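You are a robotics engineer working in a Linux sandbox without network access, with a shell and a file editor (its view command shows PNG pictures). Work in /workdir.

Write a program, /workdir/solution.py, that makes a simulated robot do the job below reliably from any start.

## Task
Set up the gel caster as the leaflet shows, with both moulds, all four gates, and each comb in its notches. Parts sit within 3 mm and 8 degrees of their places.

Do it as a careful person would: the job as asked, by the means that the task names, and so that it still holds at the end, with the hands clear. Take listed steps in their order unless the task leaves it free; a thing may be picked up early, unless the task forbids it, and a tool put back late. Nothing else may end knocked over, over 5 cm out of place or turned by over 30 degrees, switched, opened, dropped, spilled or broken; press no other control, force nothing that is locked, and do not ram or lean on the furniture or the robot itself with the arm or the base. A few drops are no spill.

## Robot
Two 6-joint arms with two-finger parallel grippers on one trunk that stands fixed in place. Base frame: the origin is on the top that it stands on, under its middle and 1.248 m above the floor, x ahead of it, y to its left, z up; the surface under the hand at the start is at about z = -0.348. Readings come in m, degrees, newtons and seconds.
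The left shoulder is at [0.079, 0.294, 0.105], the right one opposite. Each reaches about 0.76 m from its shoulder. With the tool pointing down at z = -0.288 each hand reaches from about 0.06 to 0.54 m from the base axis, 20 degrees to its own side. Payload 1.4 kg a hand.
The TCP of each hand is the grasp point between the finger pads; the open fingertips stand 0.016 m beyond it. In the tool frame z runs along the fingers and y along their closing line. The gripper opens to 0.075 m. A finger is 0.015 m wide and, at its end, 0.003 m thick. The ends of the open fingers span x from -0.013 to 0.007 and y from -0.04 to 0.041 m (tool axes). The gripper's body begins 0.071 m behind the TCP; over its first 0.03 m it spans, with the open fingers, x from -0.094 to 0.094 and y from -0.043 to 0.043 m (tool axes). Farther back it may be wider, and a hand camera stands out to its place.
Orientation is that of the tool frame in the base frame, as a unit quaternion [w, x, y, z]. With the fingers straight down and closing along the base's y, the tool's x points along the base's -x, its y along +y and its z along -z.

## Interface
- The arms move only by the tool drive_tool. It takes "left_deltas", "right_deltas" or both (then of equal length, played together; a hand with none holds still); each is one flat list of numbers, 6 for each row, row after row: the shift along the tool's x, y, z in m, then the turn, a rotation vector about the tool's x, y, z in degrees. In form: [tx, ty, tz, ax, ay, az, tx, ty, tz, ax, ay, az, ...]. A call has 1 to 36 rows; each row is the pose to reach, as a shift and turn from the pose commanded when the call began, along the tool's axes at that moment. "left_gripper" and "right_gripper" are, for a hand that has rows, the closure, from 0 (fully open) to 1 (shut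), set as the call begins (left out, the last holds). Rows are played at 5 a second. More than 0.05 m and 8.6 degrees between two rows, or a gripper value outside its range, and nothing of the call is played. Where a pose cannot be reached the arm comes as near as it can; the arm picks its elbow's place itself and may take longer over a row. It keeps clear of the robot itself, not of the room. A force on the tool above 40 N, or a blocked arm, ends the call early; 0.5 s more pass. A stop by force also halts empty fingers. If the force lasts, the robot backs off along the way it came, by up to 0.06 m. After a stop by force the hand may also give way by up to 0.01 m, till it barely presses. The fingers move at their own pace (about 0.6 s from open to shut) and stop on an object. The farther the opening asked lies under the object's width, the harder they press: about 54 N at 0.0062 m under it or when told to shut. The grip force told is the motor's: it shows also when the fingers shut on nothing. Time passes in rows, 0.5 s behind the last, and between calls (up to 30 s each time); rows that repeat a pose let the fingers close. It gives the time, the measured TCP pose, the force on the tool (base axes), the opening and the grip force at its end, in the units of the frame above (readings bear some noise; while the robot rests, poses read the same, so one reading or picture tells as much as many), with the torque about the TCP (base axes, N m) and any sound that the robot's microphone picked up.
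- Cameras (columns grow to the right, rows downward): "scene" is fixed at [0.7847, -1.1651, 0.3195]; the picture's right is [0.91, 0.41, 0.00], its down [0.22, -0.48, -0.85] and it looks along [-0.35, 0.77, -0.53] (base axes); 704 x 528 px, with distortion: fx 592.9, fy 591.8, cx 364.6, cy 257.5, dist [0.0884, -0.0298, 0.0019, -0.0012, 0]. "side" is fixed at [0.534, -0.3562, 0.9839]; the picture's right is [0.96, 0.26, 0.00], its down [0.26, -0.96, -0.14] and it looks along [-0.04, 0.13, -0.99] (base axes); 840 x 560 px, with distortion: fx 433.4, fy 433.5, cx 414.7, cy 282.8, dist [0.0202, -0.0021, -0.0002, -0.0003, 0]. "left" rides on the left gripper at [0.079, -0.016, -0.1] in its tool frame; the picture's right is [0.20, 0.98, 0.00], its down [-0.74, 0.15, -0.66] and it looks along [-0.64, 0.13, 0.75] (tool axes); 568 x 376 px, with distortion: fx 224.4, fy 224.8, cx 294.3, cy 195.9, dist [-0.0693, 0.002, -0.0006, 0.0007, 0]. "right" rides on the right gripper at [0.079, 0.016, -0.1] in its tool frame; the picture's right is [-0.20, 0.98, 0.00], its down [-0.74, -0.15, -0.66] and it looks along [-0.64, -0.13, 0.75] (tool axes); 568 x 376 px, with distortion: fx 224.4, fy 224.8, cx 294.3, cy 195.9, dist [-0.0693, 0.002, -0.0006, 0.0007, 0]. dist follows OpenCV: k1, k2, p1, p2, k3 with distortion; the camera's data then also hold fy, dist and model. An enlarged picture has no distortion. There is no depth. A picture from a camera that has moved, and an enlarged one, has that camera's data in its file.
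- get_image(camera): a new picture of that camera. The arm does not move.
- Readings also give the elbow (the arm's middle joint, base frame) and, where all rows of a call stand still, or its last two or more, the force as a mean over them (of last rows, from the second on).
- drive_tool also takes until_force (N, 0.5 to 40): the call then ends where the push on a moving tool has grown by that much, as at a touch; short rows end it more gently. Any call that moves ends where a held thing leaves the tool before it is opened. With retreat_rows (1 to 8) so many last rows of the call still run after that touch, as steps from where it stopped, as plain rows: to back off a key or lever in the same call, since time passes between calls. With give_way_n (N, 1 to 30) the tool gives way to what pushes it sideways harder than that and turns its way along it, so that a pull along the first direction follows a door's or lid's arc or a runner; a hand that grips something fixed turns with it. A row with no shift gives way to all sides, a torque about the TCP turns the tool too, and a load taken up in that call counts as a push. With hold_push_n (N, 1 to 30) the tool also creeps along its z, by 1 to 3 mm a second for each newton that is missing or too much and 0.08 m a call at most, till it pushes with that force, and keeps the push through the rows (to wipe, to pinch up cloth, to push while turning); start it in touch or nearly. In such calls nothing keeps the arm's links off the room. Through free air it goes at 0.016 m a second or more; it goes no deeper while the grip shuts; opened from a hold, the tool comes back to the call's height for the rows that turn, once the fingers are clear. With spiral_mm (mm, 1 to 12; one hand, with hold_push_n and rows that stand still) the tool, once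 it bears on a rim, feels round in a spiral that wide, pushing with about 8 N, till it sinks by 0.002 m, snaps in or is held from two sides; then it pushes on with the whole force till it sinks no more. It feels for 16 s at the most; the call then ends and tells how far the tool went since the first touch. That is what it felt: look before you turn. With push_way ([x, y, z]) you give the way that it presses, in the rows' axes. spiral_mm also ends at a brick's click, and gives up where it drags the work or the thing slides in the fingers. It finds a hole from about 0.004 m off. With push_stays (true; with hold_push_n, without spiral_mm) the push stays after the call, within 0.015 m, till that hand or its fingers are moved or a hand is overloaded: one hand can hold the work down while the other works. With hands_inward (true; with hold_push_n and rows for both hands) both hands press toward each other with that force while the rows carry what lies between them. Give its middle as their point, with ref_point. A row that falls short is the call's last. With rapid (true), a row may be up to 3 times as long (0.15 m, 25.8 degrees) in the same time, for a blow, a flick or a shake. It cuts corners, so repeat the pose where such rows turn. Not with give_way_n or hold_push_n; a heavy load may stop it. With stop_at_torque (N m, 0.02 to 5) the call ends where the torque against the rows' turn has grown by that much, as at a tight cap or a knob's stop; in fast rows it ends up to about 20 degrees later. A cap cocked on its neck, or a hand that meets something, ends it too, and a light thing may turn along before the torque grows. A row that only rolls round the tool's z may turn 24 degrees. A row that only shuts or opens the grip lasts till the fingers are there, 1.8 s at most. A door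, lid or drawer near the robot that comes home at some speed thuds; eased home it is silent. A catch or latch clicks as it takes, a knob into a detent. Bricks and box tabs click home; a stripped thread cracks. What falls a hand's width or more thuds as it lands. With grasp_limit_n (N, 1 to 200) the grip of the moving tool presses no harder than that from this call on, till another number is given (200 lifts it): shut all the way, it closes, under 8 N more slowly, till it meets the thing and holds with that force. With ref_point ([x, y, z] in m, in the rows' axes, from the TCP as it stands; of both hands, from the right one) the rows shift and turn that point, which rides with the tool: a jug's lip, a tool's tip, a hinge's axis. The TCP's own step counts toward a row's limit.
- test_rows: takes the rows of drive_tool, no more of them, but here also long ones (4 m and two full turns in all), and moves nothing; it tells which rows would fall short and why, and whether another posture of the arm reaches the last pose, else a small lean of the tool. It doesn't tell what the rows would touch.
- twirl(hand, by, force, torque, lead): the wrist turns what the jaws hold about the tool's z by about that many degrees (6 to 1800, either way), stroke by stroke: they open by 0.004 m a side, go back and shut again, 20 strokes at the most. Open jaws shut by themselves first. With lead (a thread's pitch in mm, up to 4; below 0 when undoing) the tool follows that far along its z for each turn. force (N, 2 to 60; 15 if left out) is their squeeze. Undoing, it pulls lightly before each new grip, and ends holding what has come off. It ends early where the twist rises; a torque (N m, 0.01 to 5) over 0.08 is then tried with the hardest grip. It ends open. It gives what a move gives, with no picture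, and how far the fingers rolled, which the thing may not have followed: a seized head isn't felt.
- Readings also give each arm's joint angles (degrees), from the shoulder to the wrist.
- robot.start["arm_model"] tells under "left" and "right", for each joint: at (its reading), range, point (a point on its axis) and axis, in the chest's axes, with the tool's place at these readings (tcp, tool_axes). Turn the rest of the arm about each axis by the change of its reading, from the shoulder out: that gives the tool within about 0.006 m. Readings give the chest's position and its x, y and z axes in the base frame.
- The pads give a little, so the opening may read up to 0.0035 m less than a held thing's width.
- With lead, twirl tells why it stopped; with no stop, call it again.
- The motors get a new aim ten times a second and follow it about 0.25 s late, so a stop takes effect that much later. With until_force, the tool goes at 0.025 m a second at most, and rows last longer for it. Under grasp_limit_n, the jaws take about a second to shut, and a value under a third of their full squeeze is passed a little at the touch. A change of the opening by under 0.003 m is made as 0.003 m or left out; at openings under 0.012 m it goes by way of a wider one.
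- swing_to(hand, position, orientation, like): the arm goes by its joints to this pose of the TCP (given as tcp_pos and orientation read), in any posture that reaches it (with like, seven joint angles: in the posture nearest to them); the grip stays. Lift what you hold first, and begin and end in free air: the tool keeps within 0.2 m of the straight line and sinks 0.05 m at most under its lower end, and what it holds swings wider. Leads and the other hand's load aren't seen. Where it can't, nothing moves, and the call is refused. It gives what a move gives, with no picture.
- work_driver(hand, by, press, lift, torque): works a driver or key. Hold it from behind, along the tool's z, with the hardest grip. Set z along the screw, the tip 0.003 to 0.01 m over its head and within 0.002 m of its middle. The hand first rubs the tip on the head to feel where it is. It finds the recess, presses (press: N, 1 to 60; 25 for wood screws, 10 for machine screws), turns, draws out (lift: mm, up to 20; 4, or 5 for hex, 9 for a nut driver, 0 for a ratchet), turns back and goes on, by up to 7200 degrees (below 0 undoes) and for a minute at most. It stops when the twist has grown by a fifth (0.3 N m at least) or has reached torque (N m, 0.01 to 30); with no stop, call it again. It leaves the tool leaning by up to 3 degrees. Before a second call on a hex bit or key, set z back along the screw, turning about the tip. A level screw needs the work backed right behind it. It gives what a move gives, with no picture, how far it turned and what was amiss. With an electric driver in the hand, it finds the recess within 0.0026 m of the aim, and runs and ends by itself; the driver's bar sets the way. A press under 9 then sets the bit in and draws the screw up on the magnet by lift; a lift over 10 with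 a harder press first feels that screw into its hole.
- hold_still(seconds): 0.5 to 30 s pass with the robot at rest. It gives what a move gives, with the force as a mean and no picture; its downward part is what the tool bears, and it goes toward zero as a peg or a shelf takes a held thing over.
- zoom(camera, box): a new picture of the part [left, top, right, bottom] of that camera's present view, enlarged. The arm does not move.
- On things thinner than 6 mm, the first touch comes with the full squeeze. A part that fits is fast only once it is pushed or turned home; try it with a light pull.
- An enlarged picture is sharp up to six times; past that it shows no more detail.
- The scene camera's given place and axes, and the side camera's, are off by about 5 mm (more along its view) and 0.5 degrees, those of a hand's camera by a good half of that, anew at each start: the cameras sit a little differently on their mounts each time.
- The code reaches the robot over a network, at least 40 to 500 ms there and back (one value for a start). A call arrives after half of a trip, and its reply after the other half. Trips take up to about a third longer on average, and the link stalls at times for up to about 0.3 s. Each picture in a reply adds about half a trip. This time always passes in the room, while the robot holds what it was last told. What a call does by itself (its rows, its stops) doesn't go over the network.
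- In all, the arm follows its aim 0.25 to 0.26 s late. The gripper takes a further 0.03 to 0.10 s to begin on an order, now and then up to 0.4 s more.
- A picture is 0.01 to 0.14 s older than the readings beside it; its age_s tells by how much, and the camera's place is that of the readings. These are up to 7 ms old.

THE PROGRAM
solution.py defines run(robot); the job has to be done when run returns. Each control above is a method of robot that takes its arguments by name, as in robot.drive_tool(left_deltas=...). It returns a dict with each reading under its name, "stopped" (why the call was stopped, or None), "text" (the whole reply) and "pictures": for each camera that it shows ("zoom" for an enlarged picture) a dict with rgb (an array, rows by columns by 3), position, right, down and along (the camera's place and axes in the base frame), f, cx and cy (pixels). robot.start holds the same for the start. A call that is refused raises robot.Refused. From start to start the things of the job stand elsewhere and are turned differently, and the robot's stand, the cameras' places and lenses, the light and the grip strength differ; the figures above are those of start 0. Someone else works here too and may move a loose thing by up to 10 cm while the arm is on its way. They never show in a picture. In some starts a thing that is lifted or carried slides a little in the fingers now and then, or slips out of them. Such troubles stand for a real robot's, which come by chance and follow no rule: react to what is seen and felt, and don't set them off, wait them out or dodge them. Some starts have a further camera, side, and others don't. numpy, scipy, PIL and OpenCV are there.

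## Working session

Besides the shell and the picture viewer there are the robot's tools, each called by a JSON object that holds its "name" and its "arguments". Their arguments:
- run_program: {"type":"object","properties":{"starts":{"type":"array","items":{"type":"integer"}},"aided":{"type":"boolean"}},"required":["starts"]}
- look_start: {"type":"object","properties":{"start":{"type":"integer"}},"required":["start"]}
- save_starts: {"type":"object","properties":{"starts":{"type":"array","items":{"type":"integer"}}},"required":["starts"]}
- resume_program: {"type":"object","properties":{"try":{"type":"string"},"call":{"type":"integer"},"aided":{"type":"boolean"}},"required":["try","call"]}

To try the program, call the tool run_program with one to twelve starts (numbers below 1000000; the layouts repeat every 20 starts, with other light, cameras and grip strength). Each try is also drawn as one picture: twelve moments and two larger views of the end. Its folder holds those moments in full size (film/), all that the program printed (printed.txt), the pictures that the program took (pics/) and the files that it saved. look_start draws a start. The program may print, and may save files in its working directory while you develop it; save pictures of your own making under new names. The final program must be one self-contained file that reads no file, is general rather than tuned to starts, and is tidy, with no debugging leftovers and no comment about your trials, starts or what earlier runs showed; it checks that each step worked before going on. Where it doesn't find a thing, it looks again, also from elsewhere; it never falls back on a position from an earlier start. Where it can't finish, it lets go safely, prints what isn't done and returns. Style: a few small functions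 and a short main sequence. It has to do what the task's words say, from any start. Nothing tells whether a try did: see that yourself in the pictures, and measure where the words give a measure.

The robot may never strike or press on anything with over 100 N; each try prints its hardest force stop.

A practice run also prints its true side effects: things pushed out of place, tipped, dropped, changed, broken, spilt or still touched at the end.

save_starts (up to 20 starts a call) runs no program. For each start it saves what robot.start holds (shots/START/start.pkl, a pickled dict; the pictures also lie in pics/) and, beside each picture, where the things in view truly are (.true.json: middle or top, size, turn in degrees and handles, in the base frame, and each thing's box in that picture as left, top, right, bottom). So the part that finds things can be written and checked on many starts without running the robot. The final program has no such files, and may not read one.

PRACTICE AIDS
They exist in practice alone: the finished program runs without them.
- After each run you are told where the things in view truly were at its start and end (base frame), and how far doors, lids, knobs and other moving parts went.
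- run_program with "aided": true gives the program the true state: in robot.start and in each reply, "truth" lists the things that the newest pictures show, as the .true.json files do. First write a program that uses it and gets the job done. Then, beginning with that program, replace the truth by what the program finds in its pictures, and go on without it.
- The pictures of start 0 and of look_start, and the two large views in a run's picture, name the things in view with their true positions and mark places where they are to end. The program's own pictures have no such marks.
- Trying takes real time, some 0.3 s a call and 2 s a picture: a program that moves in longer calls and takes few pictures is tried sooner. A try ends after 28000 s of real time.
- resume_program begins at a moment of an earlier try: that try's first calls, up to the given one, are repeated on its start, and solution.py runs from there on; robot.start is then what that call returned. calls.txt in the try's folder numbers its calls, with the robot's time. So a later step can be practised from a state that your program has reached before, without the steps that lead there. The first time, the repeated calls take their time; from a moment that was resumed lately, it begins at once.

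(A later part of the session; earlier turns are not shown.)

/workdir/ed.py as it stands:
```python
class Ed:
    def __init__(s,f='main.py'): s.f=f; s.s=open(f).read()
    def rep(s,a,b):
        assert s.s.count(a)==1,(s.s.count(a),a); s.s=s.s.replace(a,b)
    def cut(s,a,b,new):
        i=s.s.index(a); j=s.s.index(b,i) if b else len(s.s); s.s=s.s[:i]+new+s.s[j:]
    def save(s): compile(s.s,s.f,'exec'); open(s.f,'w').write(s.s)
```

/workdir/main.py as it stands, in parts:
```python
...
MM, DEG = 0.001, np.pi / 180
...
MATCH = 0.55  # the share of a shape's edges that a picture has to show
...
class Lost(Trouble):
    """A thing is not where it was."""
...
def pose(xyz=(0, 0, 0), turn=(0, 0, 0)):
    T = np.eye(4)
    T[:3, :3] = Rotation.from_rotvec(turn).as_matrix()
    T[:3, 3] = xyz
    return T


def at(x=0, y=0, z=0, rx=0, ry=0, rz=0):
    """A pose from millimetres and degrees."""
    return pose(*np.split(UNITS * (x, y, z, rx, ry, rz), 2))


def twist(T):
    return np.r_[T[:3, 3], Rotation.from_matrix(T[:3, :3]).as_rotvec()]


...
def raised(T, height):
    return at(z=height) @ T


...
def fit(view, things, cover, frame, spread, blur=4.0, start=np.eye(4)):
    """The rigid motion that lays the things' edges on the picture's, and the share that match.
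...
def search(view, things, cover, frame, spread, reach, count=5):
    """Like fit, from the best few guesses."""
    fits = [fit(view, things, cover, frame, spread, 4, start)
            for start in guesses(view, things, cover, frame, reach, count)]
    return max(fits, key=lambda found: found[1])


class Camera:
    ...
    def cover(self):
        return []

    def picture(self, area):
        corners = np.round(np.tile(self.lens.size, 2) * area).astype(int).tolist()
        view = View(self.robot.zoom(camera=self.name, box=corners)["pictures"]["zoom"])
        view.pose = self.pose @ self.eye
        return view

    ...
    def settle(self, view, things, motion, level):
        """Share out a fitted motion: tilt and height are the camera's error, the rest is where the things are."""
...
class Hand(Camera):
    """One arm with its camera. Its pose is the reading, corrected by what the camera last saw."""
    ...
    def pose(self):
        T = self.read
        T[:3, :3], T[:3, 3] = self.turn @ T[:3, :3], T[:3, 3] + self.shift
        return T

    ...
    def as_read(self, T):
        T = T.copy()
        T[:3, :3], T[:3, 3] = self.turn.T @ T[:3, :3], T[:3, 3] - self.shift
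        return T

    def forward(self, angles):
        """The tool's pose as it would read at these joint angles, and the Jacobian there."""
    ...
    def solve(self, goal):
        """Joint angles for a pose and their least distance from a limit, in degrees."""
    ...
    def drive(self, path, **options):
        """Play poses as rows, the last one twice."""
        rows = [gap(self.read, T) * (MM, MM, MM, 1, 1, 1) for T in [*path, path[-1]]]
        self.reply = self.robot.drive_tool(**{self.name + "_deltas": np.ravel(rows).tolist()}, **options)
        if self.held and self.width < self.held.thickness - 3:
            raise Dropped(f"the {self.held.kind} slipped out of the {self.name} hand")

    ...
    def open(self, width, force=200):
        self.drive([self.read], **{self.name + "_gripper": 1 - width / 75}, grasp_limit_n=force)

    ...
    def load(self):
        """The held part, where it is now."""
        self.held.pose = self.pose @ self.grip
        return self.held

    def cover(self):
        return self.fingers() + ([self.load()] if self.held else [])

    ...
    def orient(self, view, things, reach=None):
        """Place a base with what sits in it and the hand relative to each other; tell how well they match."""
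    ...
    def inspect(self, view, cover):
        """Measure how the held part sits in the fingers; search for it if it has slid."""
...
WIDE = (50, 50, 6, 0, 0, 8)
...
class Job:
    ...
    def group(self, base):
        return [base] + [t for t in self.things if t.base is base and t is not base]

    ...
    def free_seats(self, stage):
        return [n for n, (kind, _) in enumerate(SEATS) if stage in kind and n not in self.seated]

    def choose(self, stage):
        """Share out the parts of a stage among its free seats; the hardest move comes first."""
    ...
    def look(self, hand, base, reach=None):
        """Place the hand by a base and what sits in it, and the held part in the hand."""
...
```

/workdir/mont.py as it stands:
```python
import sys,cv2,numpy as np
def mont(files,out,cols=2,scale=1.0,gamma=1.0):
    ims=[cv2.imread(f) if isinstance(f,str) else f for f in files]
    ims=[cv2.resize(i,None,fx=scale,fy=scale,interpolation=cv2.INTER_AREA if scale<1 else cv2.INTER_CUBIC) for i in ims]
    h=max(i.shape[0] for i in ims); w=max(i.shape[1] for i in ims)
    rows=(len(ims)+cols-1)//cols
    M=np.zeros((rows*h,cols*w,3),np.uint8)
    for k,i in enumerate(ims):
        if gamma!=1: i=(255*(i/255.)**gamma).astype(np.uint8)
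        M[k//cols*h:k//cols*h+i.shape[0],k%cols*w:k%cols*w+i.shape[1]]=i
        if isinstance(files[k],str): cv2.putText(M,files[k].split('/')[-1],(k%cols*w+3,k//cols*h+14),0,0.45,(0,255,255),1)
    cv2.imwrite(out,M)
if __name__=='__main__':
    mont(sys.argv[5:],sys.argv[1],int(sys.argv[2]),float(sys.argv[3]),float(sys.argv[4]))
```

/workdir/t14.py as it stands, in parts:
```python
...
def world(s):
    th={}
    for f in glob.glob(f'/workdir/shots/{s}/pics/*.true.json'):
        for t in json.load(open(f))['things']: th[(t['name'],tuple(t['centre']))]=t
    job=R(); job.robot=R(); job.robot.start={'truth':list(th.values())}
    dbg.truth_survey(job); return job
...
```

```bash
cd /workdir; grep -v '^   #' runs/017_start23/log.txt | cut -c1-170 | head -90; tail -5 runs/017_start23/log.txt | cut -c1-250; grep -h "sc 0.[0-6]" runs/017_start26/log.txt
```

```text
calibrate left 0.72
calibrate right 0.74
 C1 right caster True sc 0.77 vote 0.86 guess [ 24  -5 -12   0] got [ 3 -2  2 -2]
 C2 side gate rack True sc 0.81 vote 0.76 guess [ 2 -1  2  0] got [11 -7  2  0]
    redness 1.89 coarse comb
    redness 0.91 fine comb
    redness 2.26 coarse comb
    redness 0.92 fine comb
 C3 left comb rack True sc 0.80 vote 0.99 guess [-30 -49   2   0] got [ 3  1  2 -1]fcfc
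 C4 right mould True sc 0.76 vote 0.77 guess [5 9 2 0] got [10  4  2 -2]
 C5 right mould True sc 0.78 vote 0.92 guess [15 -7  2  0] got [ 3 -7  2 -2]
PICK right mould [348.6 -144.5 -342.0] lean -5
 L1 #32 r mould sc 0.78 corr [2.2 -1.6 1.3] base [350.7 -151.4 88.1] hand [-2.2 5.7 -54.9 -0.0 0.2 0.5]
 L2 #34 r mould sc 0.79 corr [2.5 -1.3 1.4] base [350.5 -149.9 88.1] hand [-3.8 -1.3 -25.7 -0.3 0.2 -0.4]
 L3 #36 r mould sc 0.79 corr [2.5 -1.3 1.4] base [350.3 -149.0 88.3] hand [0.5 -1.8 0.2 0.1 -0.2 0.1]
PLACE right [-56.0 0.0 14.0]
 L4 #42 r caster sc 0.77 corr [0.5 -2.0 0.8] base [350.1 49.3 88.3]
    held 0.80 [-9.5 -3.3 48.7 -0.1 1.1 -0.6] slid [-0.0 -0.6 0.1 -0.1 0.2 -0.1]
 L5 #44 r caster sc 0.77 corr [0.6 -2.0 1.0] base [349.7 49.6 88.3]
    held 0.80 [-0.7 -0.2 27.9 0.3 0.3 -0.1] slid [-0.0 -0.6 0.1 -0.0 0.1 -0.2]
 L6 #46 r caster sc 0.74 corr [1.1 -2.5 0.5] base [350.0 49.3 88.3]
    held 0.80 [0.4 -0.1 20.8 -0.3 0.7 -0.0] slid [-0.0 -0.6 0.1 -0.1 0.1 -0.1]
 L7 #48 r caster sc 0.73 corr [0.9 -2.6 0.3] base [350.4 48.9 88.1]
    held 0.80 [0.1 0.2 13.4 -0.4 0.6 -0.0] slid [-0.0 -0.5 0.1 0.1 0.1 -0.1]
 L8 #50 r caster sc 0.71 corr [0.5 -2.2 0.6] base [350.5 48.8 88.1]
    held 0.80 [0.5 -0.7 5.2 -0.3 0.3 0.0] slid [-0.0 -0.5 0.2 0.0 0.1 -0.1]
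 L9 #52 r caster sc 0.69 corr [1.2 -2.1 0.7] base [350.8 47.8 88.0]
    held 0.79 [-0.1 0.1 0.1 -0.1 0.1 -0.0] slid [0.0 -0.6 0.2 -0.2 0.1 -0.1]
 L10 #55 r caster sc 0.74 corr [-0.7 -2.2 0.7] base [351.5 48.8 88.1]
    measure 0.79 [-0.0 0.3 0.2 -0.1 0.0 0.0]
PICK left mould [360.4 238.0 -342.0] lean -5
 L11 #61 l mould sc 0.76 corr [2.7 2.7 1.5] base [351.1 233.8 -91.2] hand [-13.9 4.5 -58.0 1.4 0.7 1.0]
 L12 #63 l mould sc 0.77 corr [2.7 2.8 1.4] base [350.3 231.4 -91.7] hand [-4.9 2.3 -25.2 0.1 -0.5 -0.7]
 L13 #65 l mould sc 0.75 corr [2.5 2.8 1.4] base [350.1 231.1 -91.5] hand [1.6 -0.1 -0.2 -0.4 0.1 0.0]
PLACE left [56.0 0.0 14.0]
 L14 #71 l caster sc 0.75 corr [0.9 3.4 0.2] base [347.1 33.6 88.7]
    held 0.75 [-18.0 1.2 48.9 0.1 0.3 -0.6] slid [0.3 -0.2 0.3 -0.1 -0.5 -0.1]
 L15 #73 l caster sc 0.75 corr [1.0 3.5 0.2] base [346.0 32.1 88.5]
    held 0.78 [-1.7 1.2 27.9 -0.1 0.4 -0.1] slid [0.3 -0.3 0.4 -0.2 -0.4 -0.1]
 L16 #75 l caster sc 0.75 corr [1.0 3.5 0.1] base [346.5 32.3 88.5]
    held 0.78 [-1.3 0.4 28.9 0.0 0.3 -0.1] slid [0.3 -0.3 0.4 -0.2 -0.4 -0.1]
 L17 #77 l caster sc 0.74 corr [1.0 3.6 0.0] base [346.2 32.1 88.5]
    held 0.78 [0.7 -1.1 27.8 0.2 -0.1 -0.1] slid [0.3 -0.3 0.4 -0.2 -0.5 -0.1]
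 L18 #79 l caster sc 0.75 corr [0.9 3.5 0.1] base [347.0 32.8 88.7]
    held 0.79 [1.1 1.3 27.9 0.0 -0.2 0.1] slid [0.3 -0.3 0.4 -0.2 -0.5 -0.1]
 L19 #81 l caster sc 0.75 corr [1.0 3.5 0.1] base [346.6 32.3 88.7]
    held 0.77 [-0.2 -0.4 30.1 -0.2 -0.0 0.1] slid [0.3 -0.3 0.4 -0.2 -0.4 -0.1]
 L20 #83 l caster sc 0.74 corr [1.1 3.6 0.1] base [346.5 32.3 88.6]
    held 0.78 [-0.1 -0.4 19.9 -0.1 0.1 0.2] slid [0.3 -0.3 0.4 -0.1 -0.5 -0.1]
 L21 #85 l caster sc 0.72 corr [0.8 3.5 -0.0] base [345.8 32.4 88.6]
    held 0.77 [0.5 1.0 13.4 0.6 0.1 0.2] slid [0.3 -0.3 0.5 -0.1 -0.5 -0.1]
 L22 #87 l caster sc 0.72 corr [1.0 3.7 -0.1] base [346.9 32.5 88.7]
    held 0.78 [-0.2 0.2 4.9 0.5 0.3 0.1] slid [0.3 -0.3 0.5 -0.1 -0.5 -0.1]
 L23 #89 l caster sc 0.70 corr [1.7 3.6 -0.1] base [346.4 33.4 88.8]
    held 0.75 [-0.3 -0.4 0.6 0.1 0.5 0.1] slid [0.4 -0.3 0.6 0.1 -0.5 -0.1]
 L24 #92 l caster sc 0.73 corr [-0.2 3.7 0.1] base [347.5 32.7 88.7]
    measure 0.78 [-0.1 -0.5 0.3 0.1 0.2 0.1]
PICK right gate [283.7 -269.6 -331.0] lean -10
 L25 #98 r gate rack sc 0.79 corr [2.3 -0.3 1.0] base [338.8 -280.9 -91.7] hand [-18.6 -9.8 -54.6 -1.1 -1.9 -2.2]
 L26 #100 r gate rack sc 0.78 corr [2.4 -0.2 0.8] base [336.6 -282.4 -91.7] hand [-9.5 -3.9 -26.2 0.3 -1.2 -0.5]
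 L27 #102 r gate rack sc 0.78 corr [2.1 -0.3 0.8] base [336.9 -282.3 -91.6] hand [-4.9 -0.1 -25.3 0.2 0.2 -0.0]
 L28 #104 r gate rack sc 0.75 corr [2.4 -0.1 0.7] base [336.5 -283.9 -91.9] hand [0.1 0.4 -0.0 -0.2 0.2 0.2]
    measure 0.74 [-0.4 0.1 -0.0 -0.0 0.3 0.1]
PLACE right [56.0 -53.5 17.0]
 L29 #110 r caster sc 0.78 corr [-0.5 -2.0 0.3] base [347.3 50.1 88.0]
    held 0.71 [19.3 -0.7 46.6 0.2 -2.0 0.7] slid [-0.2 0.1 0.3 0.2 0.0 0.1]
TROUBLE Trouble the right hand cannot reach at call 110
notes []
looks 29 min score 0.69 median 0.75 real 253 cpu 39
 L29 #110 r caster sc 0.78 corr [-0.5 -2.0 0.3] base [347.3 50.1 88.0]
    held 0.71 [19.3 -0.7 46.6 0.2 -2.0 0.7] slid [-0.2 0.1 0.3 0.2 0.0 0.1]
TROUBLE Trouble the right hand cannot reach at call 110
notes []
looks 29 min score 0.69 median 0.75 real 253 cpu 39
 L6 #46 l caster sc 0.55 corr [2.1 -0.3 -1.9] base [356.5 -61.6 94.3]
 L103 #298 l caster sc 0.69 corr [1.4 -1.6 -1.6] base [352.2 -57.2 94.5]
```

```bash
cd /workdir && cat > t18.py <<'EOF'
import pickle, dbg
from main import *
class R: pass
r=R(); r.start=pickle.load(open('shots/3/start.pkl','rb')); h=Hand(r,'right')
print(h.limits/DEG)
d=pickle.load(open('runs/017_start23/L029.pkl','rb'))
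h.shift=d['pose'][:3,3]-d['read'][:3,3]; h.turn=d['pose'][:3,:3]@d['read'][:3,:3].T
C=d['group'][0][1]
print('now',h.solve(d['pose'])[0]/DEG,h.solve(d['pose'])[1])
for flip in (0,180):
  for lift in (0,28.5,60):
    a,room=h.solve(raised(C@at(56,-53.5,17,rz=flip),lift)@inv(d['grip'])); print(flip,lift,a/DEG,room)
EOF
python3 t18.py; grep -B1 -A8 "PLACE right \[56.0 -53" runs/017_start23/log.txt | cut -c1-200
```

```text
[[-148.0 173.0]
 [-88.0 118.0]
 [2.0 175.0]
 [-88.0 88.0]
 [2.0 178.0]
 [-118.0 118.0]]
now [49.6 91.2 36.2 44.9 84.3 -38.8] 26.826114822118527
0 0 [48.4 117.2 -7.0 75.6 95.1 140.5] -90.0
0 28.5 [48.4 104.0 13.7 68.0 95.1 140.5] -90.0
0 60 [48.4 91.6 32.1 62.0 95.1 140.5] -22.518467454414388
180 0 [50.3 113.1 1.0 56.4 83.1 -37.2] -90.0
180 28.5 [50.3 103.0 15.5 52.0 83.1 -37.2] -90.0
180 60 [50.3 93.1 28.9 48.6 83.1 -37.2] 24.94876494246855
   #106 t142 r rows 5 d [-5.3 -0.7 -29.5 -0.0 0.0 -0.0] F [0.3 0.4 -2.7] w 4.3 g 36  
PLACE right [56.0 -53.5 17.0]
   #107 t144 r rows 4 d [-7.8 -1.1 -44.0 0.0 0.0 -0.0] F [-0.6 0.6 -2.0] w 4.3 g 37  
   #108 t148 r rows 17 d [-369.0 -116.3 67.8 -0.7 0.3 -0.9] F [-2.9 -3.7 1.5] w 4.3 g 35  
   #109 t149 r rows 3 d [7.1 0.6 17.8 0.1 0.6 0.4] F [-2.7 -3.1 1.8] w 4.3 g 36  
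 L29 #110 r caster sc 0.78 corr [-0.5 -2.0 0.3] base [347.3 50.1 88.0]
    held 0.71 [19.3 -0.7 46.6 0.2 -2.0 0.7] slid [-0.2 0.1 0.3 0.2 0.0 0.1]
TROUBLE Trouble the right hand cannot reach at call 110
notes []
looks 29 min score 0.69 median 0.75 real 253 cpu 39
```

```bash
cd /workdir && python3 - <<'EOF'
from ed import Ed
e=Ed()
e.rep('''        self.zero, self.limits = model["at"][real] * DEG, model["range"][real] * DEG
''','''        self.zero, self.limits = model["at"][real] * DEG, model["range"][real] * DEG
''')
e.cut('    def solve(','    def drive(','''    def solve(self, goal):
        """Joint angles for a pose, or None."""
        goal, angles = self.as_read(goal), self.limits.mean(1) * (0, 1, 1, 1, 1, 0) + (0, 0.6, 0, 0.6, 0, 0)
        for _ in range(25):
            T, J = self.forward(angles)
            miss = np.r_[goal[:3, 3] - T[:3, 3], twist(goal @ inv(T))[3:]]
            if norm(miss) < 1e-4:
                return angles if ((self.limits[:, 0] < angles) & (angles < self.limits[:, 1])).all() else None
            step = np.linalg.solve(J.T @ J + 1e-5 * np.eye(6), J.T @ miss)
            angles = angles + step / max(1, norm(step) / 0.5)
        return None

    def room(self, goal):
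        """Degrees left to the nearest joint limit at a pose; a stretched elbow counts as less."""
        angles = self.solve(goal)
        if angles is None:
            return -90
        return (np.minimum(angles - self.limits[:, 0], self.limits[:, 1] - angles) / DEG - (0, 0, 16, 0, 0, 0)).min()

''')
e.rep('''        angles, room = self.solve(goal)
        if room < 1:''','''        angles = self.solve(goal)
        if angles is None:''')
e.rep("min(hand.solve(raised(T @ grip, lift))[1] for","min(hand.room(raised(T @ grip, lift)) for")
e.save()
EOF
cat > t19.py <<'EOF'
import pickle, dbg, sys, time
from main import *
from t14 import world
class R: pass
for s in (0,2,6,8,11,4,9):
    r=R(); r.start=pickle.load(open(f'shots/{s}/start.pkl','rb')); job=Job(r); w=world(s)
    job.things,job.caster=w.things,w.caster; job.level=job.caster.pose[2,3]/MM
    line=f'{s}:'
    for stage in ('mould','gate','comb'):
        while job.free_seats(stage):
            hand,grip,seat,part,n=job.choose(stage)
            room=min(hand.room(raised(T@grip,l)) for T in (part.pose,job.caster.pose@seat) for l in (-12,60))
            line+=f" {hand.name[0]}{np.degrees(np.arcsin(grip[2,0])):.0f}/{room:.0f}"
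            job.seated[n]=part; part.pose=job.caster.pose@seat
        line+=' |'
    print(line)
EOF
python3 t19.py; python3 mont.py v/a.png 3 0.7 1 runs/017_start26/L00[5-7].jpg
```

```text
0: r-5/35 l-5/40 | r-20/16 r-5/25 r-5/30 r-5/37 | l-5/21 l-5/23 l-5/16 l-5/22 |
2: r-5/29 l-5/41 | r-30/14 r-15/24 r-5/19 r-5/36 | l-5/7 l-5/11 l-5/13 l-5/15 |
6: l-5/33 r-5/41 | r-5/18 r-5/20 r-5/15 r-5/17 | l-15/15 l-10/26 l-5/37 l-5/38 |
8: l-5/32 r-5/34 | r-20/17 r-5/28 r-5/28 r-5/28 | l-10/19 l-5/23 l-5/31 l-5/31 |
11: r-5/29 l-5/36 | r-35/17 r-10/23 r-5/14 r-5/36 | l-5/22 l-5/23 l-5/21 l-5/23 |
4: l-10/13 r-5/20 | l-30/17 l-20/18 l-15/14 l-10/18 | r-5/4 r-5/8 r-5/11 r-5/12 |
9: r-5/16 l-5/18 | l-15/12 l-5/12 l-10/15 l-5/15 | r-20/12 r-15/13 r-5/11 r-10/13 |
```

View /workdir/v/a.png

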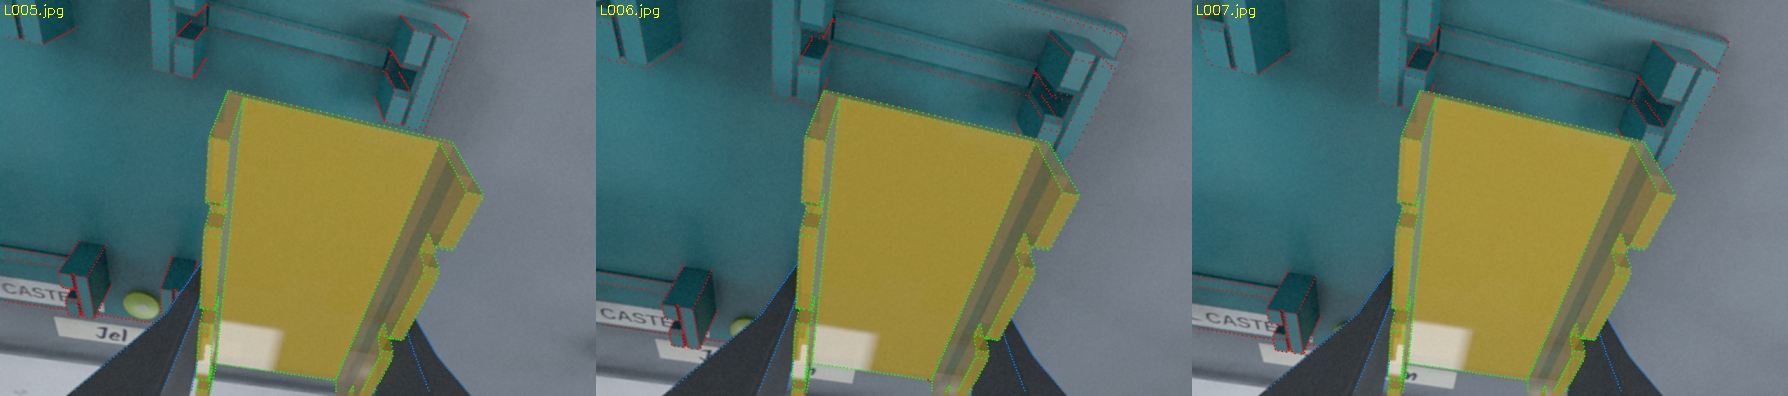

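```bash
cd /workdir && python3 - <<'EOF'
from ed import Ed
e=Ed()
e.rep('''MATCH = 0.55  # the share of a shape's edges that a picture has to show
''','''MATCH, CLEAR = 0.58, 0.68  # the share of a shape's edges that a picture has to show, and that leaves no doubt
''')
e.cut('    def orient(','    def inspect(','''    def orient(self, view, things, arriving):
        """Place a base with what sits in it and the hand relative to each other; tell how well they match."""
        fits = [] if arriving else [fit(view, things, self.cover(), pose(self.pose[:3, 3]), [2] * 3 + [0.7] * 3)]
        for reach in [(50, 50, z, 0, 0, 8) for z in (6, 24)] if arriving else [(15, 15, 6, 0, 0, 3)]:
            if not fits or fits[-1][1] < CLEAR:
                fits.append(search(view, things, self.cover(), pose(things[0].pose[:3, 3]), [15] * 3 + [4] * 3, reach))
        motion, score = max(fits, key=lambda found: found[1])
        if score > MATCH:
            self.settle(view, things, motion, things[0].pose[2, 3] / MM)
        return score

''')
e.cut('    def look(','            raise Lost(base)','''    def look(self, hand, base, arriving=False):
        """Place the hand by a base and what sits in it, and the held part in the hand."""
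        view, things = hand.picture((0.27, 0.08, 0.77, 0.6)), self.group(base)
        if hand.orient(view, things, arriving) < MATCH:
''')
e.rep("self.look(hand, part.base, WIDE)","self.look(hand, part.base, arriving=True)")
e.rep("self.look(hand, self.caster, WIDE)","self.look(hand, self.caster, arriving=True)")
e.rep("WIDE = (50, 50, 6, 0, 0, 8)\n","")
e.save()
EOF
python3 -c "import dbg"
```

```text
(no output)
```

{"name": "run_program", "arguments": {"starts": [111,102,123,108,104,105,107,110], "aided": true}}

```text
start 111: the program ran to its end; ended at 320 s after 193 calls; force stops 0; side effects: cast gate3 is still touched; picture: runs/018_start111/film.png
truly, at the start (base frame, m): gel mould middle [0.403, -0.155, -0.329], turned 90.0 degrees; casting gate middle [0.459, -0.28, -0.316], turned 90.0 degrees; coarse comb middle [0.459, 0.36, -0.315], turned 90.0 degrees; casting gate middle [0.415, -0.28, -0.316], turned 90.0 degrees; fine comb middle [0.415, 0.36, -0.315], turned 90.0 degrees; gel mould middle [0.403, 0.235, -0.329], turned 90.0 degrees; casting gate middle [0.371, -0.28, -0.316], turned 90.0 degrees; fine comb middle [0.327, 0.36, -0.315], turned 90.0 degrees; casting gate middle [0.327, -0.28, -0.316], turned 90.0 degrees; coarse comb middle [0.371, 0.36, -0.315], turned 90.0 degrees; foil cap middle [0.085, -0.225, -0.182], turned -85.0 degrees
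truly, at the end (base frame, m): gel mould middle [0.403, -0.017, -0.315], turned 90.0 degrees; casting gate middle [0.46, -0.28, -0.316], turned 90.0 degrees; coarse comb middle [0.459, 0.36, -0.315], turned 90.0 degrees; casting gate middle [0.416, -0.28, -0.316], turned 90.0 degrees; fine comb middle [0.415, 0.36, -0.315], turned 90.0 degrees; gel mould middle [0.403, 0.095, -0.315], turned 90.0 degrees; casting gate middle [0.349, 0.093, -0.292], turned 90.0 degrees; fine comb middle [0.327, 0.36, -0.315], turned 90.0 degrees; casting gate middle [0.456, 0.097, -0.31], turned 90.0 degrees; coarse comb middle [0.371, 0.36, -0.315], turned 90.0 degrees; gel kit tray middle [0.393, 0.04, -0.342], turned 90.0 degrees; gel caster middle [0.412, 0.04, -0.325], turned 90.0 degrees; comb holder middle [0.393, 0.36, -0.328], turned 90.0 degrees; sealing film box middle [0.025, 0.23, -0.285], turned -96.0 degrees; sealing film roll middle [0.025, 0.23, -0.295], turned -96.0 degrees; film box flap middle [0.006, 0.232, -0.211], turned to 16.0 degrees (shut 0.0, open 120.0)
truly, parts that move: rear unit fourth drawer slides from 0 (shut) to 300 (open) mm: 0 at the start, 0 to 0 on the way, 0 at the end; film box flap turns from 0 (shut) to 120 (open) degrees: 16 at the start, 16 to 16 on the way, 16 at the end
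TROUBLE Trouble the right hand cannot reach at call 192
notes ['#151 None right hand out of reach, approached as far as the arm can: row 2 (row 2: the arm is stretched; short by 0.004 m and 0.0 ', '#152 jam gate', '#171 None right hand out of reach, approached as far as the arm can: row 2 (row 2: the arm is stretched; short by 0.006 m and 0.0 ', '#172 jam gate', '#190 jam gate']
looks 67 min score 0.67 median 0.74 real 505 cpu 57

start 102: the program ran to its end; ended at 505 s after 359 calls; force stops 0; side effects: none; picture: runs/018_start102/film.png
truly, at the start (base frame, m): gel mould middle [0.353, -0.105, -0.329], turned 90.0 degrees; casting gate middle [0.409, -0.23, -0.316], turned 90.0 degrees; coarse comb middle [0.409, 0.41, -0.315], turned 90.0 degrees; casting gate middle [0.365, -0.23, -0.316], turned 90.0 degrees; fine comb middle [0.365, 0.41, -0.315], turned 90.0 degrees; gel mould middle [0.353, 0.285, -0.329], turned 90.0 degrees; casting gate middle [0.321, -0.23, -0.316], turned 90.0 degrees; fine comb middle [0.277, 0.41, -0.315], turned 90.0 degrees; casting gate middle [0.277, -0.23, -0.316], turned 90.0 degrees; coarse comb middle [0.321, 0.41, -0.315], turned 90.0 degrees; foil cap middle [0.035, -0.175, -0.182], turned -85.0 degrees
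truly, at the end (base frame, m): gel mould middle [0.353, 0.034, -0.315], turned 90.0 degrees; casting gate middle [0.407, 0.034, -0.31], turned 90.0 degrees; coarse comb middle [0.321, 0.035, -0.302], turned 90.0 degrees; casting gate middle [0.3, 0.034, -0.31], turned 90.0 degrees; fine comb middle [0.353, 0.035, -0.302], turned 90.0 degrees; gel mould middle [0.354, 0.146, -0.315], turned 90.0 degrees; casting gate middle [0.3, 0.146, -0.31], turned 90.0 degrees; fine comb middle [0.322, 0.148, -0.302], turned 90.0 degrees; casting gate middle [0.407, 0.147, -0.31], turned 90.0 degrees; coarse comb middle [0.353, 0.147, -0.302], turned 90.0 degrees; foil cap middle [0.035, -0.175, -0.182], turned -85.0 degrees; remote control middle [-0.02, -0.465, 0.01], turned -98.0 degrees; comb holder middle [0.342, 0.41, -0.328], turned 90.0 degrees; gate holder middle [0.341, -0.23, -0.334], turned 90.0 degrees
truly, parts that move: film box flap turns from 0 (shut) to 120 (open) degrees: 16 at the start, 16 to 16 on the way, 16 at the end
notes ['#254 jam fine comb']
looks 128 min score 0.69 median 0.75 real 773 cpu 87

start 123: the program ran to its end; ended at 577 s after 352 calls; force stops 0; side effects: cast comb4 is still touched; picture: runs/018_start123/film.png
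truly, at the start (base frame, m): gel mould middle [0.353, -0.155, -0.329], turned 90.0 degrees; casting gate middle [0.409, -0.28, -0.316], turned 90.0 degrees; coarse comb middle [0.409, 0.36, -0.315], turned 90.0 degrees; casting gate middle [0.365, -0.28, -0.316], turned 90.0 degrees; fine comb middle [0.365, 0.36, -0.315], turned 90.0 degrees; gel mould middle [0.353, 0.235, -0.329], turned 90.0 degrees; casting gate middle [0.321, -0.28, -0.316], turned 90.0 degrees; fine comb middle [0.277, 0.36, -0.315], turned 90.0 degrees; casting gate middle [0.277, -0.28, -0.316], turned 90.0 degrees; coarse comb middle [0.321, 0.36, -0.315], turned 90.0 degrees; foil cap middle [0.035, -0.225, -0.182], turned -85.0 degrees
truly, at the end (base frame, m): gel mould middle [0.352, -0.016, -0.315], turned 90.0 degrees; casting gate middle [0.406, -0.017, -0.31], turned 90.0 degrees; coarse comb middle [0.409, 0.36, -0.315], turned 90.0 degrees; casting gate middle [0.299, -0.017, -0.31], turned 90.0 degrees; fine comb middle [0.365, 0.36, -0.315], turned 90.0 degrees; gel mould middle [0.353, 0.095, -0.315], turned 90.0 degrees; casting gate middle [0.3, 0.096, -0.31], turned 90.0 degrees; fine comb middle [0.277, 0.36, -0.315], turned 90.0 degrees; casting gate middle [0.407, 0.096, -0.31], turned 90.0 degrees; coarse comb middle [0.321, -0.017, -0.279], turned 90.0 degrees; gel caster middle [0.362, 0.039, -0.325], turned 90.0 degrees; gel kit tray middle [0.343, 0.04, -0.342], turned 90.0 degrees; gate holder middle [0.342, -0.28, -0.334], turned 90.0 degrees; conical flask middle [0.035, -0.225, -0.26], turned -85.0 degrees; foil cap middle [0.035, -0.225, -0.182], turned -85.0 degrees; foil cap middle [-0.035, -0.135, -0.265], turned -91.0 degrees
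truly, parts that move: rear unit fourth drawer slides from 0 (shut) to 300 (open) mm: 0 at the start, 0 to 0 on the way, 0 at the end; film box flap turns from 0 (shut) to 120 (open) degrees: 16 at the start, 16 to 16 on the way, 16 at the end
TROUBLE Trouble the coarse comb does not go in at call 351
notes ['#118 jam gate', '#136 jam gate', '#150 jam gate', '#287 jam coarse comb', '#301 jam coarse comb', '#315 jam coarse comb', '#329 jam coarse comb', '#349 jam coarse comb']
looks 136 min score 0.68 median 0.75 real 852 cpu 79

start 108: the program ran to its end; ended at 543 s after 342 calls; force stops 0; side effects: none; picture: runs/018_start108/film.png
truly, at the start (base frame, m): gel mould middle [0.403, -0.205, -0.329], turned 90.0 degrees; casting gate middle [0.459, -0.33, -0.316], turned 90.0 degrees; coarse comb middle [0.459, 0.31, -0.315], turned 90.0 degrees; casting gate middle [0.415, -0.33, -0.316], turned 90.0 degrees; fine comb middle [0.415, 0.31, -0.315], turned 90.0 degrees; gel mould middle [0.403, 0.185, -0.329], turned 90.0 degrees; casting gate middle [0.371, -0.33, -0.316], turned 90.0 degrees; fine comb middle [0.327, 0.31, -0.315], turned 90.0 degrees; casting gate middle [0.327, -0.33, -0.316], turned 90.0 degrees; coarse comb middle [0.371, 0.31, -0.315], turned 90.0 degrees; foil cap middle [0.085, -0.275, -0.182], turned -85.0 degrees; film box flap middle [0.006, 0.182, -0.211], turned to 16.0 degrees (shut 0.0, open 120.0)
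truly, at the end (base frame, m): gel mould middle [0.403, -0.066, -0.315], turned 90.0 degrees; casting gate middle [0.457, -0.066, -0.31], turned 90.0 degrees; coarse comb middle [0.404, 0.046, -0.302], turned 90.0 degrees; casting gate middle [0.35, -0.066, -0.31], turned 90.0 degrees; fine comb middle [0.372, 0.046, -0.302], turned 90.0 degrees; gel mould middle [0.404, 0.046, -0.315], turned 90.0 degrees; casting gate middle [0.35, 0.047, -0.31], turned 90.0 degrees; fine comb middle [0.403, -0.066, -0.302], turned 90.0 degrees; casting gate middle [0.456, 0.045, -0.31], turned 90.0 degrees; coarse comb middle [0.371, -0.066, -0.302], turned 90.0 degrees; foil cap middle [0.085, -0.275, -0.182], turned -85.0 degrees; remote control middle [0.03, -0.565, 0.01], turned -98.0 degrees; comb holder middle [0.391, 0.31, -0.328], turned 90.0 degrees; gate holder middle [0.395, -0.331, -0.334], turned 90.0 degrees
truly, parts that move: film box flap turns from 0 (shut) to 120 (open) degrees: 16 at the start, 16 to 16 on the way, 16 at the end; rear unit fourth drawer slides from 0 (shut) to 300 (open) mm: 0 at the start, 0 to 0 on the way, 0 at the end
notes ['#235 jam fine comb']
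looks 121 min score 0.65 median 0.75 real 783 cpu 88

start 104: the program ran to its end; ended at 460 s after 336 calls; force stops 0; side effects: none; picture: runs/018_start104/film.png
truly, at the start (base frame, m): gel mould middle [0.297, 0.105, 0.019], turned -90.0 degrees; casting gate middle [0.241, 0.23, 0.032], turned -90.0 degrees; coarse comb middle [0.241, -0.41, 0.033], turned -90.0 degrees; casting gate middle [0.285, 0.23, 0.032], turned -90.0 degrees; fine comb middle [0.285, -0.41, 0.033], turned -90.0 degrees; gel mould middle [0.297, -0.285, 0.019], turned -90.0 degrees; casting gate middle [0.329, 0.23, 0.032], turned -90.0 degrees; fine comb middle [0.373, -0.41, 0.033], turned -90.0 degrees; casting gate middle [0.373, 0.23, 0.032], turned -90.0 degrees; coarse comb middle [0.329, -0.41, 0.033], turned -90.0 degrees; gate holder middle [0.307, 0.23, 0.014], turned -90.0 degrees; comb holder middle [0.307, -0.41, 0.02], turned -90.0 degrees; gel caster middle [0.288, -0.09, 0.023], turned -90.0 degrees; gel kit tray middle [0.307, -0.09, 0.006], turned -90.0 degrees; leaflet middle [0.26, 0.607, 0.133], turned -68.0 degrees; foil cap middle [0.615, 0.175, 0.166], turned 95.0 degrees
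truly, at the end (base frame, m): gel mould middle [0.297, -0.034, 0.033], turned -90.0 degrees; casting gate middle [0.351, -0.146, 0.038], turned -90.0 degrees; coarse comb middle [0.328, -0.034, 0.046], turned -90.0 degrees; casting gate middle [0.243, -0.145, 0.038], turned -90.0 degrees; fine comb middle [0.329, -0.147, 0.046], turned -90.0 degrees; gel mould middle [0.297, -0.146, 0.033], turned -90.0 degrees; casting gate middle [0.244, -0.033, 0.038], turned -90.0 degrees; fine comb middle [0.296, -0.034, 0.046], turned -90.0 degrees; casting gate middle [0.35, -0.033, 0.038], turned -90.0 degrees; coarse comb middle [0.297, -0.147, 0.046], turned -90.0 degrees; comb holder middle [0.312, -0.41, 0.02], turned -90.0 degrees; gate holder middle [0.311, 0.23, 0.014], turned -90.0 degrees; foil cap middle [0.615, 0.175, 0.166], turned 95.0 degrees; conical flask middle [0.615, 0.175, 0.088], turned 95.0 degrees; gel caster middle [0.288, -0.09, 0.023], turned -90.0 degrees; gel kit tray middle [0.307, -0.09, 0.006], turned -90.0 degrees
truly, parts that move: film box flap turns from 0 (shut) to 120 (open) degrees: 16 at the start, 16 to 16 on the way, 16 at the end; rear unit fourth drawer slides from 0 (shut) to 300 (open) mm: 0 at the start, 0 to 0 on the way, 0 at the end
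notes []
looks 118 min score 0.72 median 0.76 real 716 cpu 86

start 105: the program ran to its end; ended at 500 s after 346 calls; force stops 0; side effects: none; picture: runs/018_start105/film.png
truly, at the start (base frame, m): gel mould middle [0.353, -0.155, -0.329], turned 90.0 degrees; casting gate middle [0.409, -0.28, -0.316], turned 90.0 degrees; coarse comb middle [0.409, 0.36, -0.315], turned 90.0 degrees; casting gate middle [0.365, -0.28, -0.316], turned 90.0 degrees; fine comb middle [0.365, 0.36, -0.315], turned 90.0 degrees; gel mould middle [0.353, 0.235, -0.329], turned 90.0 degrees; casting gate middle [0.321, -0.28, -0.316], turned 90.0 degrees; fine comb middle [0.277, 0.36, -0.315], turned 90.0 degrees; casting gate middle [0.277, -0.28, -0.316], turned 90.0 degrees; coarse comb middle [0.321, 0.36, -0.315], turned 90.0 degrees; foil cap middle [0.035, -0.225, -0.182], turned -85.0 degrees
truly, at the end (base frame, m): gel mould middle [0.354, -0.016, -0.315], turned 90.0 degrees; casting gate middle [0.407, -0.016, -0.31], turned 90.0 degrees; coarse comb middle [0.353, 0.097, -0.302], turned 91.0 degrees; casting gate middle [0.299, -0.017, -0.31], turned 90.0 degrees; fine comb middle [0.321, 0.096, -0.302], turned 90.0 degrees; gel mould middle [0.353, 0.096, -0.315], turned 90.0 degrees; casting gate middle [0.3, 0.096, -0.31], turned 90.0 degrees; fine comb middle [0.354, -0.015, -0.302], turned 90.0 degrees; casting gate middle [0.407, 0.096, -0.31], turned 90.0 degrees; coarse comb middle [0.322, -0.016, -0.302], turned 90.0 degrees; foil cap middle [0.035, -0.225, -0.182], turned -85.0 degrees; remote control middle [-0.02, -0.515, 0.01], turned -98.0 degrees; comb holder middle [0.342, 0.36, -0.328], turned 91.0 degrees; gate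 holder middle [0.343, -0.28, -0.334], turned 90.0 degrees
truly, parts that move: rear unit fourth drawer slides from 0 (shut) to 300 (open) mm: 0 at the start, 0 to 0 on the way, 0 at the end; film box flap turns from 0 (shut) to 120 (open) degrees: 16 at the start, 16 to 16 on the way, 16 at the end
notes []
looks 122 min score 0.72 median 0.76 real 767 cpu 85

start 107: the program ran to its end; ended at 575 s after 364 calls; force stops 0; side effects: none; picture: runs/018_start107/film.png
truly, at the start (base frame, m): gel mould middle [0.353, -0.155, -0.329], turned 90.0 degrees; casting gate middle [0.409, -0.28, -0.316], turned 90.0 degrees; coarse comb middle [0.409, 0.36, -0.315], turned 90.0 degrees; casting gate middle [0.365, -0.28, -0.316], turned 90.0 degrees; fine comb middle [0.365, 0.36, -0.315], turned 90.0 degrees; gel mould middle [0.353, 0.235, -0.329], turned 90.0 degrees; casting gate middle [0.321, -0.28, -0.316], turned 90.0 degrees; fine comb middle [0.277, 0.36, -0.315], turned 90.0 degrees; casting gate middle [0.277, -0.28, -0.316], turned 90.0 degrees; coarse comb middle [0.321, 0.36, -0.315], turned 90.0 degrees; foil cap middle [0.035, -0.225, -0.182], turned -85.0 degrees
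truly, at the end (base frame, m): gel mould middle [0.354, -0.016, -0.315], turned 90.0 degrees; casting gate middle [0.406, -0.017, -0.31], turned 90.0 degrees; coarse comb middle [0.354, 0.096, -0.302], turned 90.0 degrees; casting gate middle [0.3, -0.017, -0.31], turned 90.0 degrees; fine comb middle [0.321, 0.097, -0.302], turned 90.0 degrees; gel mould middle [0.353, 0.096, -0.315], turned 90.0 degrees; casting gate middle [0.3, 0.097, -0.31], turned 90.0 degrees; fine comb middle [0.354, -0.016, -0.302], turned 90.0 degrees; casting gate middle [0.407, 0.096, -0.31], turned 90.0 degrees; coarse comb middle [0.322, -0.016, -0.302], turned 90.0 degrees; foil cap middle [0.035, -0.225, -0.182], turned -85.0 degrees; remote control middle [-0.02, -0.515, 0.01], turned -98.0 degrees; comb holder middle [0.344, 0.36, -0.328], turned 91.0 degrees; gate holder middle [0.343, -0.28, -0.334], turned 90.0 degrees
truly, parts that move: film box flap turns from 0 (shut) to 120 (open) degrees: 16 at the start, 16 to 16 on the way, 16 at the end; rear unit fourth drawer slides from 0 (shut) to 300 (open) mm: 0 at the start, 0 to 0 on the way, 0 at the end
notes []
looks 131 min score 0.68 median 0.74 real 827 cpu 94

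start 110: the program ran to its end; ended at 502 s after 344 calls; force stops 0; side effects: none; picture: runs/018_start110/film.png
truly, at the start (base frame, m): gel mould middle [0.353, -0.155, -0.329], turned 90.0 degrees; casting gate middle [0.409, -0.28, -0.316], turned 90.0 degrees; coarse comb middle [0.409, 0.36, -0.315], turned 90.0 degrees; casting gate middle [0.365, -0.28, -0.316], turned 90.0 degrees; fine comb middle [0.365, 0.36, -0.315], turned 90.0 degrees; gel mould middle [0.353, 0.235, -0.329], turned 90.0 degrees; casting gate middle [0.321, -0.28, -0.316], turned 90.0 degrees; fine comb middle [0.277, 0.36, -0.315], turned 90.0 degrees; casting gate middle [0.277, -0.28, -0.316], turned 90.0 degrees; coarse comb middle [0.321, 0.36, -0.315], turned 90.0 degrees; foil cap middle [0.035, -0.225, -0.182], turned -85.0 degrees
truly, at the end (base frame, m): gel mould middle [0.353, -0.016, -0.315], turned 90.0 degrees; casting gate middle [0.407, -0.016, -0.31], turned 90.0 degrees; coarse comb middle [0.352, 0.096, -0.302], turned 90.0 degrees; casting gate middle [0.299, -0.016, -0.31], turned 90.0 degrees; fine comb middle [0.32, 0.097, -0.302], turned 90.0 degrees; gel mould middle [0.353, 0.096, -0.315], turned 90.0 degrees; casting gate middle [0.3, 0.097, -0.31], turned 89.0 degrees; fine comb middle [0.353, -0.015, -0.302], turned 90.0 degrees; casting gate middle [0.406, 0.096, -0.31], turned 90.0 degrees; coarse comb middle [0.32, -0.015, -0.302], turned 90.0 degrees; foil cap middle [0.035, -0.225, -0.182], turned -85.0 degrees; comb holder middle [0.344, 0.36, -0.328], turned 90.0 degrees; remote control middle [-0.02, -0.515, 0.01], turned -98.0 degrees; gate holder middle [0.342, -0.28, -0.334], turned 90.0 degrees
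truly, parts that move: film box flap turns from 0 (shut) to 120 (open) degrees: 16 at the start, 16 to 16 on the way, 16 at the end
notes []
looks 121 min score 0.68 median 0.76 real 750 cpu 88
```

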